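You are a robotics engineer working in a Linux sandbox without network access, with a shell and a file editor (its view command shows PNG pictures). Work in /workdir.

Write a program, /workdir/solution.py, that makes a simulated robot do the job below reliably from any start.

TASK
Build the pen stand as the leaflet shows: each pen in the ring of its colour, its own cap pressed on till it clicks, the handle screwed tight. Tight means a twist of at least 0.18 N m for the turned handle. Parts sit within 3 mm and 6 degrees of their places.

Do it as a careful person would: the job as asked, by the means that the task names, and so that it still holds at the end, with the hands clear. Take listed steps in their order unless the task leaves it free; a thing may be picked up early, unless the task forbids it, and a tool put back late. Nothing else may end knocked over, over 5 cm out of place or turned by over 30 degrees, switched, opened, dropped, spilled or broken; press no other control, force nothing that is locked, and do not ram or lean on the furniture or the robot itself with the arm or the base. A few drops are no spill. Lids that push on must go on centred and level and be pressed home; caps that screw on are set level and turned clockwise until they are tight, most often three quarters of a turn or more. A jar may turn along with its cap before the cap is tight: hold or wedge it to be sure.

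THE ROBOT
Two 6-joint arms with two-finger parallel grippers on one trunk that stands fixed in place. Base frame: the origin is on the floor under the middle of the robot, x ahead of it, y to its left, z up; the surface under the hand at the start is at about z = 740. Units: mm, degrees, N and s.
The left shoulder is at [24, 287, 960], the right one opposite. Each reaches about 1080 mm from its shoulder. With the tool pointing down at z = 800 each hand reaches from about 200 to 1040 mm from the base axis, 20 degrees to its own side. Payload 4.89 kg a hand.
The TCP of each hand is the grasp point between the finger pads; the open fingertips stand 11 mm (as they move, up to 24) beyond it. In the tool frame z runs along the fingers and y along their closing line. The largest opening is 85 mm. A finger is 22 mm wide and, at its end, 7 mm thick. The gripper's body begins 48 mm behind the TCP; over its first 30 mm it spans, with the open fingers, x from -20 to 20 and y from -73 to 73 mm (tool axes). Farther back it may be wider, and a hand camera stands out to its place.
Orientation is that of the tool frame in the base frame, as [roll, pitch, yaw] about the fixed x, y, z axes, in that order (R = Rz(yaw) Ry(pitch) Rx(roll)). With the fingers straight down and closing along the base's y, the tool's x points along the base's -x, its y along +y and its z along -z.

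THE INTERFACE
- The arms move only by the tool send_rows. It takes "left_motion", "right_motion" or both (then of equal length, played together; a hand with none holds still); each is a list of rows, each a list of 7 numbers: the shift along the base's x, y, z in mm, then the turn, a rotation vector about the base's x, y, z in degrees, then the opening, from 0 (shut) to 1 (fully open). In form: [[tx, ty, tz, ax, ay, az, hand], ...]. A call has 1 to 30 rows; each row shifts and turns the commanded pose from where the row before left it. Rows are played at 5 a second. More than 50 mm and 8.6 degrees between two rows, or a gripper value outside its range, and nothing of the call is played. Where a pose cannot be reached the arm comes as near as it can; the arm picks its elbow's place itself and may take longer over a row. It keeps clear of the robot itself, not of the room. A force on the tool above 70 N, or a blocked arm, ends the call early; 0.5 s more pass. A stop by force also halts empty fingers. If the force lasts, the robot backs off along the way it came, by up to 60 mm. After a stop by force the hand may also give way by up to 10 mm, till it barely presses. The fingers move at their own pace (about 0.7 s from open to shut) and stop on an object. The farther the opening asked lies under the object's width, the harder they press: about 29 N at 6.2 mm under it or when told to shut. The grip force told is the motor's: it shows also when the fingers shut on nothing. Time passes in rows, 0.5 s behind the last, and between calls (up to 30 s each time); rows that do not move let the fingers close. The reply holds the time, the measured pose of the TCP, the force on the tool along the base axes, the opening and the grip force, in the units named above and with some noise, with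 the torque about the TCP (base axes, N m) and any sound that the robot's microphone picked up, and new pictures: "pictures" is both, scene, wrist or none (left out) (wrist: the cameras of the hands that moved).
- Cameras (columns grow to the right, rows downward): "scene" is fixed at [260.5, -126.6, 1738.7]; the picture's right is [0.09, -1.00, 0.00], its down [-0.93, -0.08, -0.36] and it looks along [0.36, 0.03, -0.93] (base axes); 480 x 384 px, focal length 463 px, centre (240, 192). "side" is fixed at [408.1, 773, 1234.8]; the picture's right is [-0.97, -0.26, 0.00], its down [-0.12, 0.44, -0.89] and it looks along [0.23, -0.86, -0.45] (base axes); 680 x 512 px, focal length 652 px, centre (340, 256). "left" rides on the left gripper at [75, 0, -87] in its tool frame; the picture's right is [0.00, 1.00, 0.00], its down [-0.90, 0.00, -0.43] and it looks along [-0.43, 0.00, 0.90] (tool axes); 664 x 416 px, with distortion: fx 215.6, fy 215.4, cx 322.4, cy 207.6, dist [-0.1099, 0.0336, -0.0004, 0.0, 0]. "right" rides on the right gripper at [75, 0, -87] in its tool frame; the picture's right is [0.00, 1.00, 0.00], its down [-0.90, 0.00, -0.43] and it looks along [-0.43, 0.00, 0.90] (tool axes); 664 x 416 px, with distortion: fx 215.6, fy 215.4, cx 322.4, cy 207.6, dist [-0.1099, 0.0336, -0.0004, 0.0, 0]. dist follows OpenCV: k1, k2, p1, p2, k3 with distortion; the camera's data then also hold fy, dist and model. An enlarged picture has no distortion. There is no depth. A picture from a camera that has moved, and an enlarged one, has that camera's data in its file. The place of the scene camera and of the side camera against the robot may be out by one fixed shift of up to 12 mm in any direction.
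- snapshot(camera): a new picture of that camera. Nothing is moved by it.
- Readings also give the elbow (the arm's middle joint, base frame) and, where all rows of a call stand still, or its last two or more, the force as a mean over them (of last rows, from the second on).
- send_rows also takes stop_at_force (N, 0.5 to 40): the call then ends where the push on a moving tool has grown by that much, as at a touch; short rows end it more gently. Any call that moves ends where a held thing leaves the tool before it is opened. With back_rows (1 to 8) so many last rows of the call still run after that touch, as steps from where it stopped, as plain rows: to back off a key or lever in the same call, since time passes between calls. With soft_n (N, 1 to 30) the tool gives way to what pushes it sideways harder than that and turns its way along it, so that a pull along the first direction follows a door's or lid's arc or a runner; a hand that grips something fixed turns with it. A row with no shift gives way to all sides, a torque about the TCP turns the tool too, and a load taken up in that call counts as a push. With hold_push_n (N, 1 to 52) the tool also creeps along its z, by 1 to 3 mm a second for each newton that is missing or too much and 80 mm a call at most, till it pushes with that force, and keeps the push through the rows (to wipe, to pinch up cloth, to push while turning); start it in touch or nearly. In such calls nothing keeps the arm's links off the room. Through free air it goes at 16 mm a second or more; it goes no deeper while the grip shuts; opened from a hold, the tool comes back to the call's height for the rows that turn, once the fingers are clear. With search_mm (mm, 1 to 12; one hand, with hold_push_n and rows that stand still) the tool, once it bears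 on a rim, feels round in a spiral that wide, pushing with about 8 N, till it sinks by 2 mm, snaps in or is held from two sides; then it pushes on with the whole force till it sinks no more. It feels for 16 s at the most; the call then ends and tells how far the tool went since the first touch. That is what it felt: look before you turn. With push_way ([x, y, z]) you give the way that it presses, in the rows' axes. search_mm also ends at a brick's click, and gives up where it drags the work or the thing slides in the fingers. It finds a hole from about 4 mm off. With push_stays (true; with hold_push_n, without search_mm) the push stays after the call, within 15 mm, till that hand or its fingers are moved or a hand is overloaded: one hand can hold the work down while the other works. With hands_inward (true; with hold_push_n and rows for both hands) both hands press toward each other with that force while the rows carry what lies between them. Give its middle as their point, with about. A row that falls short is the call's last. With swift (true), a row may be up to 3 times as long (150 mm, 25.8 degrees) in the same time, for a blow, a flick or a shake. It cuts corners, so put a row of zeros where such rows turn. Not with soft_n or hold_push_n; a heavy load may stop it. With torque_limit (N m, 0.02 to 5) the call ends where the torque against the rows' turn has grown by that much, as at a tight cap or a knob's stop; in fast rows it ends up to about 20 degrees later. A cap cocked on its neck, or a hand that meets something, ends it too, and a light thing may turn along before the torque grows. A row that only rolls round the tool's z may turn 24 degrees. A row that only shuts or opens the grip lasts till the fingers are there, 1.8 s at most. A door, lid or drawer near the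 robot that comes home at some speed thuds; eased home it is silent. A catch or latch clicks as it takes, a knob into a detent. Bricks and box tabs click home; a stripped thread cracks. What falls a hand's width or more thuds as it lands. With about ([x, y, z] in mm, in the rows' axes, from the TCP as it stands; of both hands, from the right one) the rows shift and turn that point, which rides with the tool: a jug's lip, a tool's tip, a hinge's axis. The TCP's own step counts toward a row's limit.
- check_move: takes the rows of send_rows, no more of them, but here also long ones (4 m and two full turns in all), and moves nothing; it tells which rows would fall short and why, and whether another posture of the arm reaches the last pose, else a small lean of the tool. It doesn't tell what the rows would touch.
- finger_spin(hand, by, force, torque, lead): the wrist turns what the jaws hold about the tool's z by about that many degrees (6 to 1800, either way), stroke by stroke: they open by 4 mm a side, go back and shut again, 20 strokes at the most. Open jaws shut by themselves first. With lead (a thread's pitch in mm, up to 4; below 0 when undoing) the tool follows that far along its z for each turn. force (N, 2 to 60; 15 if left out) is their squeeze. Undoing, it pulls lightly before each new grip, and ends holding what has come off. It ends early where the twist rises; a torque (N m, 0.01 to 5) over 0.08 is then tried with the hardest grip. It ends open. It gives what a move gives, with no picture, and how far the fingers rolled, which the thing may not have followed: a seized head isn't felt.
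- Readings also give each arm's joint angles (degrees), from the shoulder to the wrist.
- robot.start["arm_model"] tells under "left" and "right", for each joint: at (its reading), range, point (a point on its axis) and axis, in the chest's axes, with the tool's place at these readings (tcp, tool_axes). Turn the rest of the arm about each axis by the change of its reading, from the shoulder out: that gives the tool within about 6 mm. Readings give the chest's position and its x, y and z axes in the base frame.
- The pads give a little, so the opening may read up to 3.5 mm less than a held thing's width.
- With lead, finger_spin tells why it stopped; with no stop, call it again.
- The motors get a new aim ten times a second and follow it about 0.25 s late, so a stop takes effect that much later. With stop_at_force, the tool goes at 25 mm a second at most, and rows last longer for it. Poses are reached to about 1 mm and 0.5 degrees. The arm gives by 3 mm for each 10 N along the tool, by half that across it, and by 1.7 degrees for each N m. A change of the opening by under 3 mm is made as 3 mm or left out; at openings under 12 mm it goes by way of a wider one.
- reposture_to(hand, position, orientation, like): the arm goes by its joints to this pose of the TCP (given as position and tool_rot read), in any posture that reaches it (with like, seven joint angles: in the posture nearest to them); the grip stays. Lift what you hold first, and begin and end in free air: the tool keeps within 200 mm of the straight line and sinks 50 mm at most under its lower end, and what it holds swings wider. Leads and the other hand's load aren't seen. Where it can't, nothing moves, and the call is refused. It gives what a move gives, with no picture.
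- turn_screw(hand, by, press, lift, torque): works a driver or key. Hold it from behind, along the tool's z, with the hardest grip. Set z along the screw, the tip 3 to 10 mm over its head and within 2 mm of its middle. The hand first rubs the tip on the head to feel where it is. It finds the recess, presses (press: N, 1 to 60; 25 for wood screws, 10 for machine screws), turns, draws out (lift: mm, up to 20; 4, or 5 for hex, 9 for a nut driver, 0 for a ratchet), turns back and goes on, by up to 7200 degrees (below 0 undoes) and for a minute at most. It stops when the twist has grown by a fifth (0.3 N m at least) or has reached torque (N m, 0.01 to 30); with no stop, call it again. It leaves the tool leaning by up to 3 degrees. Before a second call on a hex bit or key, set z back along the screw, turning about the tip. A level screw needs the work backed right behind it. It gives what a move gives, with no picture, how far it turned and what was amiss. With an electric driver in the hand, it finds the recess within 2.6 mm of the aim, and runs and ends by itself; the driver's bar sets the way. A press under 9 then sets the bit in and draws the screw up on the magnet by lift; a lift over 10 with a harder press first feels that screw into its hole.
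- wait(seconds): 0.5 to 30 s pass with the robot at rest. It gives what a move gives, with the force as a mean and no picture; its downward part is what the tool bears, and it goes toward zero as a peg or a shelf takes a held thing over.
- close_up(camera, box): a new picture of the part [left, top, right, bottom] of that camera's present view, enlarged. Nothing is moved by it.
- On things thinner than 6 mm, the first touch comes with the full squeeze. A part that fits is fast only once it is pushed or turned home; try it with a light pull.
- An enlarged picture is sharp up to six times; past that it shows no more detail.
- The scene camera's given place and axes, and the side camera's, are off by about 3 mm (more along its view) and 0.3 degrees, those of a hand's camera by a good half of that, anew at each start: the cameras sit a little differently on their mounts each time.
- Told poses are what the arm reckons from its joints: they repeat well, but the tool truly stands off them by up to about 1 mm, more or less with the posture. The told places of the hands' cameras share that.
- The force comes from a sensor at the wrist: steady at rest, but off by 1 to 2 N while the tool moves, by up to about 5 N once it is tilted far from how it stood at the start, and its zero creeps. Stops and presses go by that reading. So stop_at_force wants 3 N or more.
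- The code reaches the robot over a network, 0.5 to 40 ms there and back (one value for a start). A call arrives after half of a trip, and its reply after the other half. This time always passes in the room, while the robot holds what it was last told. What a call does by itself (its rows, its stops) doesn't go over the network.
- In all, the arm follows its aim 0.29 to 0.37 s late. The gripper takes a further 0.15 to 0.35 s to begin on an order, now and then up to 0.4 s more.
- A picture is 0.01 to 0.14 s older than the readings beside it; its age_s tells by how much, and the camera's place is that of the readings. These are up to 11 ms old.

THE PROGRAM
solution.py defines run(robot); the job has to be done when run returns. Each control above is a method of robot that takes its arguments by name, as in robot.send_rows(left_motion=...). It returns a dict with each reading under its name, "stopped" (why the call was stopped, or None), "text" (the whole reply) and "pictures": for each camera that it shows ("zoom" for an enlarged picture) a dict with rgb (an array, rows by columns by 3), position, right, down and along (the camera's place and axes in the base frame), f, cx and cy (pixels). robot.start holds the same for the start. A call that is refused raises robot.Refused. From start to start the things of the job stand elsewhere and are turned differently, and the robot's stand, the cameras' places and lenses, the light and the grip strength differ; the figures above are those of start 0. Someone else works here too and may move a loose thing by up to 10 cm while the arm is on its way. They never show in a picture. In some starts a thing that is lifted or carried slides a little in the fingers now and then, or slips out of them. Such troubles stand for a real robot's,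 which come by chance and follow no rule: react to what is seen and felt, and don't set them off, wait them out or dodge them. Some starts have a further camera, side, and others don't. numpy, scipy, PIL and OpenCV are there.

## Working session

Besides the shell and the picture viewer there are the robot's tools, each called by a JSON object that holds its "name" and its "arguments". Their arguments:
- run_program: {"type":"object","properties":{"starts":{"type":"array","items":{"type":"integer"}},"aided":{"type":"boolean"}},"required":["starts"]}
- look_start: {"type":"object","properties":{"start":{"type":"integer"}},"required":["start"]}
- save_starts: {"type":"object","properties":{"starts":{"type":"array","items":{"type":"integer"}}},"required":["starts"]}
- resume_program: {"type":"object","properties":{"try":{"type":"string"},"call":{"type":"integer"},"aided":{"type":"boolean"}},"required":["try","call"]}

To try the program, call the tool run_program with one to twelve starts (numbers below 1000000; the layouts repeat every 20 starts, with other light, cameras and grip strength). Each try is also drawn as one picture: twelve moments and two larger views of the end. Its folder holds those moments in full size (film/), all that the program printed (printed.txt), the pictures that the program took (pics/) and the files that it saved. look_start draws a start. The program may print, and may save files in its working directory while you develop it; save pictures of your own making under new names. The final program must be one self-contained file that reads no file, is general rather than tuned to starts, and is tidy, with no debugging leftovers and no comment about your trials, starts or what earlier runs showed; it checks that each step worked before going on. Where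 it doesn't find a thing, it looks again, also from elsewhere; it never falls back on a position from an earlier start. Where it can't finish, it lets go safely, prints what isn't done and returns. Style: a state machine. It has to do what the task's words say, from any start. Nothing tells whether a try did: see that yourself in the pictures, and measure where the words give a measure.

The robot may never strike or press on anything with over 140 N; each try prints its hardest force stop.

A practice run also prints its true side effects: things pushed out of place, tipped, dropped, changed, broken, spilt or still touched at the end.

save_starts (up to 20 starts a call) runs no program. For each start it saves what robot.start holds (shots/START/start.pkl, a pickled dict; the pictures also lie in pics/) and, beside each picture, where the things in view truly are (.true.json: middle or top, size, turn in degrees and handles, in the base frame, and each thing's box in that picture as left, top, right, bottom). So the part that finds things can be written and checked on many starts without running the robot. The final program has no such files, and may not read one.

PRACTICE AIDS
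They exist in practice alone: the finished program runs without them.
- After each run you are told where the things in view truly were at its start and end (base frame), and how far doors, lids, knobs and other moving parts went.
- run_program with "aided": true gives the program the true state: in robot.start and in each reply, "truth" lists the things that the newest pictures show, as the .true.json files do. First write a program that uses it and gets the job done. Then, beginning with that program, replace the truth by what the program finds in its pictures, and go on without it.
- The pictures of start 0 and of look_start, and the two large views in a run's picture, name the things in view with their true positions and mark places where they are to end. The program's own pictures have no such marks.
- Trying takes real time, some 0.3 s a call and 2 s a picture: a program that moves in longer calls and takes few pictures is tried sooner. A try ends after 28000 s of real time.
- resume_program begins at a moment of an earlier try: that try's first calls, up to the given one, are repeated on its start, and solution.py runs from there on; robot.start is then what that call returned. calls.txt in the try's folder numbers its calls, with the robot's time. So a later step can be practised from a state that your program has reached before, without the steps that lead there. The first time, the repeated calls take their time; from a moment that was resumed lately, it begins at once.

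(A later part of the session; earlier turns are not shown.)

```bash
cd /workdir; ls -la . src dev; wc -l src/*; cat src/10_head.py src/20_camera.py src/25_colour.py src/28_hand.py
```

```text
.:
total 40
drwxr-xr-x  9 agent agent 4096 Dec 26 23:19 .
drwxr-xr-x 22 root  root  4096 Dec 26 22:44 ..
drwxr-xr-x  3 agent agent 4096 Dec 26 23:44 dev
drwxr-xr-x  2 agent agent 4096 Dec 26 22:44 pics
drwxr-xr-x 22 agent agent 4096 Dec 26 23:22 runs
drwxr-xr-x 22 agent agent 4096 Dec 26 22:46 shots
-rw-r--r--  1 agent agent 1829 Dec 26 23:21 solution.py
drwxr-xr-x  2 agent agent 4096 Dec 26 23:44 src
drwxr-xr-x  3 agent agent 4096 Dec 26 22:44 start0
drwxr-xr-x  2 agent agent 4096 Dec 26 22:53 v

dev:
total 52
drwxr-xr-x 3 agent agent 4096 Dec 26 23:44 .
drwxr-xr-x 9 agent agent 4096 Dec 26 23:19 ..
drwxr-xr-x 2 agent agent 4096 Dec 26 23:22 __pycache__
-rw-r--r-- 1 agent agent 4381 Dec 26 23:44 b.py
-rw-r--r-- 1 agent agent  215 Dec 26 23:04 last.sh
-rw-r--r-- 1 agent agent 6307 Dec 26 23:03 lib.py
-rw-r--r-- 1 agent agent  891 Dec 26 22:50 mont.py
-rw-r--r-- 1 agent agent 1350 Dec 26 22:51 rect.py
-rw-r--r-- 1 agent agent 1484 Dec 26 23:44 t.py
-rw-r--r-- 1 agent agent 1036 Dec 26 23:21 wrap.py
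-rw-r--r-- 1 agent agent  216 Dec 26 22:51 x0.npy

src:
total 76
drwxr-xr-x 2 agent agent  4096 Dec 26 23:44 .
drwxr-xr-x 9 agent agent  4096 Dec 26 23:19 ..
-rw-r--r-- 1 agent agent  3200 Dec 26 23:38 10_head.py
-rw-r--r-- 1 agent agent  4586 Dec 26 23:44 20_camera.py
-rw-r--r-- 1 agent agent  2492 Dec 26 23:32 25_colour.py
-rw-r--r-- 1 agent agent  1488 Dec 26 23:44 28_hand.py
-rw-r--r-- 1 agent agent  8023 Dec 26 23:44 30_arm.py
-rw-r--r-- 1 agent agent  5819 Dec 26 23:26 40_stand.py
-rw-r--r-- 1 agent agent 16412 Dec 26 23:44 45_part.py
-rw-r--r-- 1 agent agent 10108 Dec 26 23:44 50_scene.py
  112 src/10_head.py
   99 src/20_camera.py
   50 src/25_colour.py
   34 src/28_hand.py
  185 src/30_arm.py
  122 src/40_stand.py
  316 src/45_part.py
  210 src/50_scene.py
 1128 total
"""Builds the pen stand: sleeve, clear disc, seven pens, their caps and the handle.

The job is a state machine (class Job). Everything is found with the cameras: the
rings of the base calibrate both hand cameras, and the parts are fitted as solids of
revolution to their outlines. Parts that lie are passed from one hand to the other,
which leaves them along the fingers, ready to be set down from above.
Units are mm, degrees, N and N m.
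"""
import copy
import functools
import itertools

import cv2
import numpy as np
from scipy.optimize import least_squares, linear_sum_assignment

X, Y, UP = np.eye(3)

# The kit. Levels count from the top face of the base.
BASE_RADIUS = 73.0
RING_CIRCLE = 50.0
RING_RADIUS = 17.0
RING_STEP = 360.0 / 7
ROD_TOP = 72.0
DISC_TOP = 44.0
TRAY_LEVEL = -25.0
TABLE_LEVEL = -36.0
TABLE_HEIGHT = 740.0

# The tray that the kit comes on, about its own middle: pegs (x, y, radius, height),
# and racks (x, y, half depth, half width, height).
TRAY_HALF = (125.0, 340.0)
TRAY_PEGS = ([(-15, y, 5.7, 10) for y in (-130, -185, -240, -295)]
             + [(-85, y, 5.7, 10) for y in (-185, -240, -295)]
             + [(-85, -130, 2.7, 13), (70, -200, 2.7, 13)])
TRAY_RACKS = [(-85, 206, 17.5, 112, 23), (67.5, 135, 46, 17.5, 23)]
LEAFLET_WIDTH = 430.0
LEAFLET_HEIGHT = 275.0
LEAFLET_LEAN = 26.0

FULL_WIDTH = 85.0


class Trouble(Exception):
    """A step did not work out; it may be tried again."""


# ------------------------------------------------------------------ geometry

def unit(v):
    v = np.asarray(v, float)
    return v / np.maximum(np.linalg.norm(v, axis=-1, keepdims=True), 1e-12)


def length(v):
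    return float(np.linalg.norm(v))


def turn(vector):
    """The rotation matrix of a rotation vector in degrees."""
    return cv2.Rodrigues(np.radians(np.asarray(vector, float)))[0]


def turn_of(matrix):
    """The rotation vector of a matrix, in degrees."""
    return np.degrees(cv2.Rodrigues(np.ascontiguousarray(matrix, float))[0].ravel())


def angle(a, b):
    return float(np.degrees(np.arctan2(length(np.cross(a, b)), np.dot(a, b))))


def align(a, b):
    """The rotation vector that takes direction a to direction b the shortest way."""
    return unit(np.cross(a, b)) * angle(a, b)


def wrap(value, period=360.0):
    return (value + period / 2) % period - period / 2


def heading(degrees):
    """Level unit vectors with these bearings."""
    a = np.radians(degrees)
    return np.stack([np.cos(a), np.sin(a), 0 * a], -1)


def bearing(v):
    return float(np.degrees(np.arctan2(v[1], v[0])))


def frame(z, x):
    """Axes with the given z, and with x as near to the given one as can be."""
    z = unit(z)
    x = unit(np.asarray(x, float) - z * np.dot(x, z))
    return np.column_stack([x, np.cross(z, x), z])


def across(axis):
    """Two unit vectors square to an axis."""
    axes = frame(axis, UP if abs(axis[2]) < 0.8 else X)
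    return axes[:, 0], axes[:, 1]


def downward(yaw=0.0):
    """Fingers straight down; at yaw 0 the camera is on the robot's side."""
    return turn(UP * yaw) @ np.diag([-1.0, 1.0, -1.0])


def lean_and_yaw(axes):
    lean = align(-UP, axes[:, 2])
    return lean, bearing(-turn(-lean) @ axes[:, 0])


# ------------------------------------------------------------------ cameras

class View:
    """A picture with the camera that took it."""

    def __init__(self, picture, eye):
        self.eye = eye
        self.rgb = np.asarray(picture["rgb"], np.uint8)
        self.size = np.array(self.rgb.shape[1::-1])
        self.focal = np.array([picture["f"], picture.get("fy", picture["f"])], float)
        self.centre = np.array([picture["cx"], picture["cy"]], float) - 0.5
        self.dist = np.array(picture.get("dist", np.zeros(5)), float)
        self.told_place = np.array(picture["position"], float)
        self.told_axes = frame(picture["along"], picture["right"])
        self.smooth = cv2.GaussianBlur(np.float32(self.rgb), (0, 0), 0.7)
        self.tones = None
        self.doubt = 0.4  # by how many mm all of the picture may be off
        self.open = np.ones(self.rgb.shape[:2], np.uint8)
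        self.correct()

    def correct(self):
        """Applies what is known about the errors of the camera's mount and of its arm."""
        self.place = self.told_place + self.told_axes @ self.eye.mount[:3] + self.eye.offset
        self.axes = self.told_axes @ turn(self.eye.mount[3:])

    def project(self, points):
        q = (np.asarray(points, float) - self.place) @ self.axes
        n = q[..., :2] / np.maximum(q[..., 2:], 1.0)
        if self.dist.any():
            k1, k2, p1, p2, k3 = self.dist
            x, y = n[..., 0], n[..., 1]
            r2 = np.minimum(x * x + y * y, 9.0)
            gain = 1 + r2 * (k1 + r2 * (k2 + r2 * k3))
            n = np.stack([x * gain + 2 * p1 * x * y + p2 * (r2 + 2 * x * x),
                          y * gain + p1 * (r2 + 2 * y * y) + 2 * p2 * x * y], -1)
        return np.clip(n * self.focal + self.centre, -9000, 9000)

    def rays(self, pixels):
        matrix = np.array([[self.focal[0], 0, self.centre[0]],
                           [0, self.focal[1], self.centre[1]], [0, 0, 1]])
        pixels = np.asarray(pixels, float).reshape(-1, 1, 2)
        n = cv2.undistortPointsIter(pixels, matrix, self.dist, None, None, (3, 30, 1e-9))
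        return unit(np.column_stack([n[:, 0], np.ones(len(n))]) @ self.axes.T)

    def on_level(self, pixels, z):
        rays = self.rays(pixels)
        return self.place + rays * ((z - self.place[2]) / np.minimum(rays[:, 2:], -0.05))

    def scale(self, points):
        """About how many pixels a millimetre spans at these points."""
        points = np.asarray(points, float)
        side = unit(np.cross(points - self.place, self.axes[:, 1]))
        rise = unit(np.cross(points - self.place, side))
        here = self.project(points)
        return np.sqrt(np.linalg.norm(self.project(points + side) - here, axis=-1)
                       * np.linalg.norm(self.project(points + rise) - here, axis=-1)) + 1e-6

    def mask(self, colour):
        """How surely each pixel has the colour."""
        if self.tones is None:
            self.tones = balanced_tones(self.smooth, self.eye.gains)
        return likeness(self.tones, colour)

    def fill(self, image, points, value):
        """Paints the outline of a convex thing into an image of this view."""
        points = points[(points - self.place) @ self.axes[:, 2] > 15]
        if len(points) > 2:
            cv2.fillConvexPoly(image, cv2.convexHull(np.int32(np.rint(self.project(points)))), value)

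    def leave_out_hand(self, place, axes, width):
        for piece in hand_pieces(int(round(width)))[:5]:
            self.fill(self.open, place + piece @ axes.T, 0)
        self.open[:2] = self.open[-2:] = self.open[:, :2] = self.open[:, -2:] = 0

    def shows(self, pixels):
        """Which pixels are in the picture and not behind the camera's own hand."""
        inside = np.all((pixels >= 0) & (pixels <= self.size - 1), axis=-1)
        return inside & (sample(self.open, pixels) > 0)


def sample(image, pixels):
    """The image's values at pixels, an array of any shape that ends in (column, row)."""
    shape = pixels.shape[:-1]
    flat = pixels.reshape(-1, 2).astype(np.float32)
    count = len(flat)
    flat = np.pad(flat, ((0, -count % 512 if count else 512), (0, 0))).reshape(-1, 512, 2)
    values = cv2.remap(image, flat, None, cv2.INTER_LINEAR, borderMode=cv2.BORDER_REPLICATE)
    return values.reshape((-1,) + image.shape[2:])[:count].reshape(shape + image.shape[2:])


class Eye:
    """A camera, with the corrections and the colours that were learnt for it."""

    def __init__(self):
        self.mount = np.zeros(6)
        self.offset = np.zeros(3)
        self.gains = np.ones(3)


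# ------------------------------------------------------------------ colours

# The rings in white light; a camera's white balance is learnt from them.
RING_RGB = {"red": (165, 59, 56), "orange": (187, 90, 43), "yellow": (197, 154, 40),
            "green": (75, 133, 62), "blue": (66, 85, 149), "purple": (104, 66, 122),
            "pink": (195, 113, 128)}
COLOURS = list(RING_RGB)

# Ranges of hue, saturation and brightness, as balanced_tones measures them.
TONES = {"red": ((18, 37), (0.30, 2), (14, 999)), "orange": ((38, 59), (0.33, 2), (25, 999)),
         "yellow": ((63, 92), (0.26, 2), (25, 999)), "green": ((120, 178), (0.12, 2), (20, 999)),
         "blue": ((234, 278), (0.14, 2), (20, 999)), "purple": ((292, 348), (0.11, 2), (20, 999)),
         "pink": ((-12, 27), (0.11, 0.31), (45, 999)), "brown": ((22, 54), (0.12, 0.36), (14, 125)),
         "wood": ((45, 75), (0.08, 0.3), (50, 999)), "white": ((-400, 400), (-1, 0.09), (125, 999))}


def tint_of(rgb):
    rgb = np.asarray(rgb, np.float32) + 2
    return rgb / rgb.sum(-1, keepdims=True)


def balanced_tones(rgb, gains):
    """Hue, saturation and brightness after white balance."""
    rgb = np.asarray(rgb, np.float32) / np.float32(gains)
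    red, green, blue = np.moveaxis(tint_of(rgb), -1, 0)
    u, w = red - green, (red + green) / 2 - blue
    return np.degrees(np.arctan2(w, u)), np.hypot(u, w), rgb.mean(-1)


def likeness(tones, colour):
    """From 0 to 1: how surely these tones have the colour."""
    hue, saturation, brightness = tones
    hues, saturations, brightnesses = TONES[colour]
    if colour == "brown":
        # The darker it is, the less red a brown need be to stand out from the pale woods.
        hue = hue + np.maximum(brightness - 70, -16) / 4
    margins = [(hues[1] - hues[0]) / 2 - np.abs(wrap(hue - np.float32(np.mean(hues)))),
               np.minimum(saturation - saturations[0], saturations[1] - saturation) * 80,
               np.minimum(brightness - brightnesses[0], brightnesses[1] - brightness) / 5]
    return np.clip(np.min(margins, axis=0) / 5 + 0.5, 0, 1).astype(np.float32)


def name_rings(rgb):
    """The colour of each ring, and the camera's gains, from the rings' values in a picture."""
    known = np.log(list(RING_RGB.values()))
    gains = np.exp(np.mean(np.log(rgb + 1.0) - known, axis=0))
    misfit = np.linalg.norm(tint_of(rgb / gains)[:, None] - tint_of(np.exp(known)), axis=-1)
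    return [COLOURS[i] for i in linear_sum_assignment(misfit)[1]], gains


# ------------------------------------------------------------------ the gripper

def tip_reach(width):
    """How far the fingertips stand beyond the TCP at an opening."""
    return float(np.sqrt(57.5 ** 2 - (width / 2 - 5.7) ** 2) - 33)


def block(*ranges, step):
    lines = [np.linspace(low, high, int(np.ceil((high - low) / step)) + 1) for low, high in ranges]
    return np.array(list(itertools.product(*lines)), float)


@functools.lru_cache(maxsize=None)
def hand_pieces(width):
    """Points in the tool's axes: both pads, both linkages and the palm, then all the rest."""
    tip, inner = tip_reach(width), width / 2
    pad = block((-11, 11), (inner, inner + 7.5), (tip - 36, tip), step=3.8)
    link = []
    for z in np.arange(tip - 36, -92, -6):
        outer = np.interp(-z, [36 - tip, 49 - tip, 66, 88], [inner + 8.5, inner + 32, 70, 73])
        half = 14.5 if z > tip - 41 else 19.5
        link.append(block((-half, half), (min(inner, 70 + z), outer), (z, z), step=7))
    link = np.vstack(link)
    palm = block((-20, 20), (-30, 30), (-90, -50), step=14)
    rims = [radius * heading(np.arange(0, 360, 12)) + UP * z for radius, z in
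            ((25, -92), (38, -96), (38, -120), (45, -150), (60, -180), (60, -230), (60, -280))]
    camera = block((-54, 100), (-16, 16), (-122, -88), step=11)
    return pad, pad * [1, -1, 1], link, link * [1, -1, 1], palm, np.vstack([*rims, camera])


def hand_points(width):
    return np.vstack(hand_pieces(int(round(width))))
```

```bash
cd /workdir; cat src/30_arm.py src/40_stand.py
```

```text
# ------------------------------------------------------------------ the robot

class Arm:
    """One arm: its readings, its kinematics and the rows that take it to a pose."""

    JOINTS = (0, 1, 3, 4, 5, 6)

    def __init__(self, name, readings):
        self.name = name
        self.side = 1.0 if name == "left" else -1.0
        self.readings = readings
        self.eye = Eye()
        self.lens = None  # the camera's last whole picture
        self.seat = None  # the camera's told pose in the tool's axes
        self.model = {k: np.array(v, float) for k, v in readings["arm_model"][name].items()}
        self.opening = float(np.clip(self.width / FULL_WIDTH, 0, 1))
        self.load = None

    def read(self, what):
        return np.array(self.readings[f"{self.name}_{what}"], float)

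    @property
    def place(self):
        return self.read("position") + self.eye.offset

    @property
    def axes(self):
        roll, pitch, yaw = self.read("tool_rot")
        return turn(UP * yaw) @ turn(Y * pitch) @ turn(X * roll)

    @property
    def width(self):
        return float(self.read("grip_width"))

    def view(self, picture):
        view = View(picture, self.eye)
        view.leave_out_hand(self.place, self.axes, self.width)
        return view

    def forward(self, joints):
        """The tool's pose at these joint angles, and its derivatives per radian."""
        model, axes, shift, lines = self.model, np.eye(3), np.zeros(3), []
        for j in self.JOINTS:
            axis, point = axes @ model["axis"][j], axes @ model["point"][j] + shift
            step = turn(axis * (joints[j] - model["at"][j]))
            axes, shift = step @ axes, step @ (shift - point) + point
            lines.append((axis, point))
        tcp = axes @ model["tcp"] + shift
        axis, point = np.array(lines).transpose(1, 0, 2)
        slopes = np.vstack([np.cross(axis, tcp - point).T, axis.T])
        return tcp + self.readings["chest position"], axes @ model["tool_axes"].T, slopes

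    def follow(self, joints, poses):
        """The joint angles after passing through the poses, or None if one is out of reach."""
        joints, active = joints.copy(), list(self.JOINTS)
        low, high = (self.model["range"][active] + [3, -3]).T
        low[2] += 6
        for place, axes in poses:
            for _ in range(8):
                now, now_axes, slopes = self.forward(joints)
                error = np.append(place - now, np.radians(turn_of(axes @ now_axes.T)))
                if length(error[:3]) < 1 and length(error[3:]) < 0.01:
                    break
                step = np.degrees(np.linalg.lstsq(slopes, error, rcond=None)[0])
                joints[active] += step * min(1.0, 20 / (np.abs(step).max() + 1e-9))
            else:
                return None
            if np.any(joints[active] < low) or np.any(joints[active] > high):
                return None
        return joints

    def way(self, start, goal, joints, step=45.0, least=1):
        """Poses on a straight line, turning the way round that the wrist allows."""
        (lean, yaw), (goal_lean, goal_yaw) = lean_and_yaw(start[1]), lean_and_yaw(goal[1])
        short = wrap(goal_yaw - yaw)
        for spin in (short, short - np.copysign(360, short)):
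            count = int(np.ceil(max(least, length(goal[0] - start[0]) / step,
                                    (length(goal_lean - lean) + abs(spin)) / 8)))
            poses = [(start[0] + (goal[0] - start[0]) * t,
                      turn(lean + (goal_lean - lean) * t) @ downward(yaw + spin * t))
                     for t in np.arange(1, count + 1) / count]
            reached = self.follow(joints, poses)
            if reached is not None:
                return poses, reached
        raise Trouble(f"the {self.name} arm cannot reach {np.rint(goal[0])}")

    def reaches(self, *stops):
        try:
            self.rows(stops)
        except Trouble:
            return False
        return True

    def rows(self, stops, step=45.0, least=1):
        """Rows that lead through the poses, with a pause at each corner."""
        pose, joints, rows = (self.place, self.axes), self.read("joint angles"), []
        for stop in stops:
            poses, joints = self.way(pose, stop, joints, step, least)
            rows += self.still(1 if rows else 0)
            for following in poses:
                rows.append(self.row(following[0] - pose[0], turn_of(following[1] @ pose[1].T)))
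                pose = following
        return rows

    def row(self, shift=(0, 0, 0), spin=(0, 0, 0)):
        return [*map(float, shift), *map(float, spin), self.opening]

    def still(self, count):
        return [self.row()] * count


class Rig:
    """The robot's controls, with the newest readings."""

    def __init__(self, robot):
        self.robot = robot
        self.readings = dict(robot.start)
        self.arms = [Arm(name, self.readings) for name in ("left", "right")]

    def other(self, arm):
        return self.arms[1 - self.arms.index(arm)]

    def call(self, control, **arguments):
        try:
            reply = getattr(self.robot, control)(**arguments)
        except self.robot.Refused as refusal:
            raise Trouble(f"{control} was refused: {refusal}") from refusal
        self.readings.update({k: v for k, v in reply.items() if k != "pictures"})
        return reply

    def play(self, arm, rows, **options):
        """Plays rows until they end or are stopped. Gives the last reply."""
        for first in range(0, len(rows), 30):
            motion = {f"{arm.name}_motion": rows[first:first + 30]}
            reply = self.call("send_rows", **motion, **options)
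            if reply["stopped"]:
                break
        return reply

    def move(self, arm, *stops, step=45.0, least=1):
        """Moves through free air, and checks that the hand got there."""
        reply = self.play(arm, arm.rows(stops, step, least) + arm.still(1))
        if reply["stopped"]:
            raise Trouble(f"the {arm.name} arm was stopped: {reply['stopped']}")
        place, axes = stops[-1]
        if length(arm.place - place) > 8 or length(turn_of(arm.axes @ axes.T)) > 4:
            raise Trouble(f"the {arm.name} hand did not get to {np.rint(place)}")

    def feel(self, arm, place, axes, force=5.0, step=4.0):
        """Moves slowly to a pose. Tells whether a touch ended the move."""
        rows = arm.rows([(place, axes)], step)
        return bool(self.play(arm, rows, stop_at_force=force)["stopped"])

    def grip(self, arm, width):
        """Drives the fingers to a width and gives the width that they came to."""
        arm.opening = float(np.clip(width / FULL_WIDTH, 0, 1))
        self.play(arm, arm.still(2))
        return arm.width

    def picture(self, arm):
        """The whole view of a hand's camera."""
        arm.lens = self.call("snapshot", camera=arm.name)["pictures"][arm.name]
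        place, axes = arm.read("position"), arm.axes
        told = frame(arm.lens["along"], arm.lens["right"])
        arm.seat = (arm.lens["position"] - place) @ axes, axes.T @ told
        return arm.view(arm.lens)

    def close_up(self, arm, points):
        """An enlarged picture from a hand's camera that holds these points."""
        if arm.lens is None:
            self.picture(arm)
        right, _, along = (arm.axes @ arm.seat[1]).T
        place = arm.read("position") + arm.axes @ arm.seat[0]
        lens = View(dict(arm.lens, position=place, right=right, along=along), arm.eye)
        pixels = np.clip(lens.project(points), 0, lens.size)
        low, high = pixels.min(0), pixels.max(0)
        share = np.max((high - low) / lens.size)
        if share > 0.75:
            return self.picture(arm)
        half = lens.size * max(share, 1 / 5) / 2
        middle = np.clip((low + high) / 2, half, lens.size - half)
        box = [int(round(v)) for v in (*(middle - half), *(middle + half))]
        return arm.view(self.call("close_up", camera=arm.name, box=box)["pictures"]["zoom"])


# ------------------------------------------------------------------ the base

def level_grid(low, high, step, z):
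    xs, ys = np.arange(low[0], high[0], step), np.arange(low[1], high[1], step)
    return np.stack(np.meshgrid(xs, ys, [z], indexing="ij"), -1)[:, :, 0]


def spot_base(view, z):
    """Seeks seven coloured rings on a circle. Gives the score, the middle and a ring's bearing."""
    step = 2.0
    grid = level_grid((250, -500), (1000, 500), step, z)
    pixels = view.project(grid)
    tint = tint_of(sample(view.rgb, pixels) + 6.0)
    radius = np.hypot(*np.mgrid[-12:13, -12:13]) * step
    ring = np.float32((radius > 9.5) & (radius < 15.5))
    around = np.float32((radius > 18.5) & (radius < 22.5))
    contrast = np.linalg.norm(cv2.filter2D(tint, -1, ring / ring.sum() - around / around.sum()),
                              axis=-1)
    contrast = np.sqrt(np.minimum(contrast, 0.2) / 0.2) * view.shows(pixels)
    best = (0.0, grid[0, 0], 0.0)
    for phase in np.arange(0, RING_STEP, 2.0):
        shifts = np.rint(heading(phase + RING_STEP * np.arange(7)) * RING_CIRCLE / step)
        score = sum(np.roll(contrast, (-int(i), -int(j)), (0, 1)) for i, j, _ in shifts) / 7
        index = np.unravel_index(np.argmax(score), score.shape)
        if score[index] > best[0]:
            best = (float(score[index]), grid[index], float(phase))
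    return best


def steps_in(profiles, span):
    """Where each row falls from 1 to 0, in samples, and how cleanly it does so."""
    total = np.pad(np.cumsum(profiles, 1), ((0, 0), (1, 0)))
    inside = total[:, span:-span] - total[:, :-2 * span]
    outside = total[:, 2 * span:] - total[:, span:-span]
    best, rows = np.argmax(inside - outside, 1), np.arange(len(profiles))
    inside, outside = inside[rows, best], outside[rows, best]
    return best + inside + outside - 0.5, (inside - outside) / span


class Base:
    """The pose of the base: the middle of its top face, and the bearing of ring 0."""

    def __init__(self, centre, phase):
        self.centre = np.array(centre, float)
        self.phase = float(phase)

    def rings(self):
        return self.centre + RING_CIRCLE * heading(self.phase + RING_STEP * np.arange(7))

    def corners(self):
        return self.centre + BASE_RADIUS * heading(np.arange(0, 360, 30))

    def ring_colours(self, view):
        spokes = heading(np.arange(0, 360, 10))
        pixels = view.project(self.rings()[:, None] + 12.7 * spokes)
        return np.median(sample(view.rgb, pixels), axis=1)

    def ring_edges(self, view, covers=()):
        """Points on the rings' rims, as ring numbers and rays in the camera's axes."""
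        spokes, radii = heading(np.arange(0, 360, 8)), np.arange(10.0, 24.1, 0.25)
        numbers, edges = [], []
        for number, middle in enumerate(self.rings()):
            points = middle + spokes[:, None] * radii[:, None]
            pixels = view.project(points)
            free = view.shows(pixels).all(1)
            for part in covers:
                free &= ~part.hides(view, points[:, 8::16], 1.5).any(1)
            if free.sum() < 6:
                continue
            tint = tint_of(sample(view.rgb, pixels[free]))
            ring, wood = np.median(tint[:, 10:18], (0, 1)), np.median(tint[:, 40:46], (0, 1))
            if length(ring - wood) < 0.035:
                continue
            share = np.clip((tint - wood) @ (ring - wood) / length(ring - wood) ** 2, 0, 1)
            index, clean = steps_in(share, 6)
            found = middle + spokes[free] * (radii[0] + 0.25 * index)[:, None]
            edges.extend(found[clean > 0.55])
            numbers.extend([number] * int(np.sum(clean > 0.55)))
        rays = (np.reshape(edges, (-1, 3)) - view.place) @ view.axes
        return np.array(numbers, int), unit(rays)

    def fitted(self, views, covers=(), calibrate=False):
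        """The base as these views show it, or None. Calibrating also corrects their camera."""
        base, eye = self, views[0].eye
        for _ in range(3):
            edges = [base.ring_edges(view, covers) for view in views]

            def misses(p):
                if calibrate:
                    eye.mount = p[5:].copy()
                rings, result = Base(p[:3], p[3]).rings(), []
                for view, (numbers, rays) in zip(views, edges):
                    view.correct()
                    rays = rays @ view.axes.T
                    points = view.place + rays * ((p[2] - view.place[2]) / rays[:, 2:])
                    result.append(np.linalg.norm(points - rings[numbers], axis=1) - p[4])
                return np.concatenate(result)

            def costs(p):
                expected = [(p[2] - self.centre[2]) * (0.3 if calibrate else 30),
                            (p[4] - RING_RADIUS) * 10]
                mount = p[5:] * np.repeat([1.0, 12.0], 3) if calibrate else []
                return np.concatenate([np.tanh(misses(p) / 3) * 3, expected, mount])

            if len({n for numbers, _ in edges for n in numbers}) < 4:
                return None
            guess = np.concatenate([base.centre, [base.phase, RING_RADIUS],
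                                    eye.mount if calibrate else []])
            weights = robust_weights(misses(guess), 0.4, len(costs(guess)))
            best = least_squares(lambda p: costs(p) * weights, guess, method="lm").x
            good = np.abs(misses(best)) < 0.8
            base = Base(best[:3], best[3])
        return base if good.sum() > 50 and good.mean() > 0.7 else None


def robust_weights(misses, least, count):
    """Weights that mute stray misses, padded with ones up to count."""
    limit = max(least, 2.5 * float(np.median(np.abs(misses))))
    return np.pad(1 / np.sqrt(1 + (misses / limit) ** 4), (0, count - len(misses)),
                  constant_values=1.0)
```

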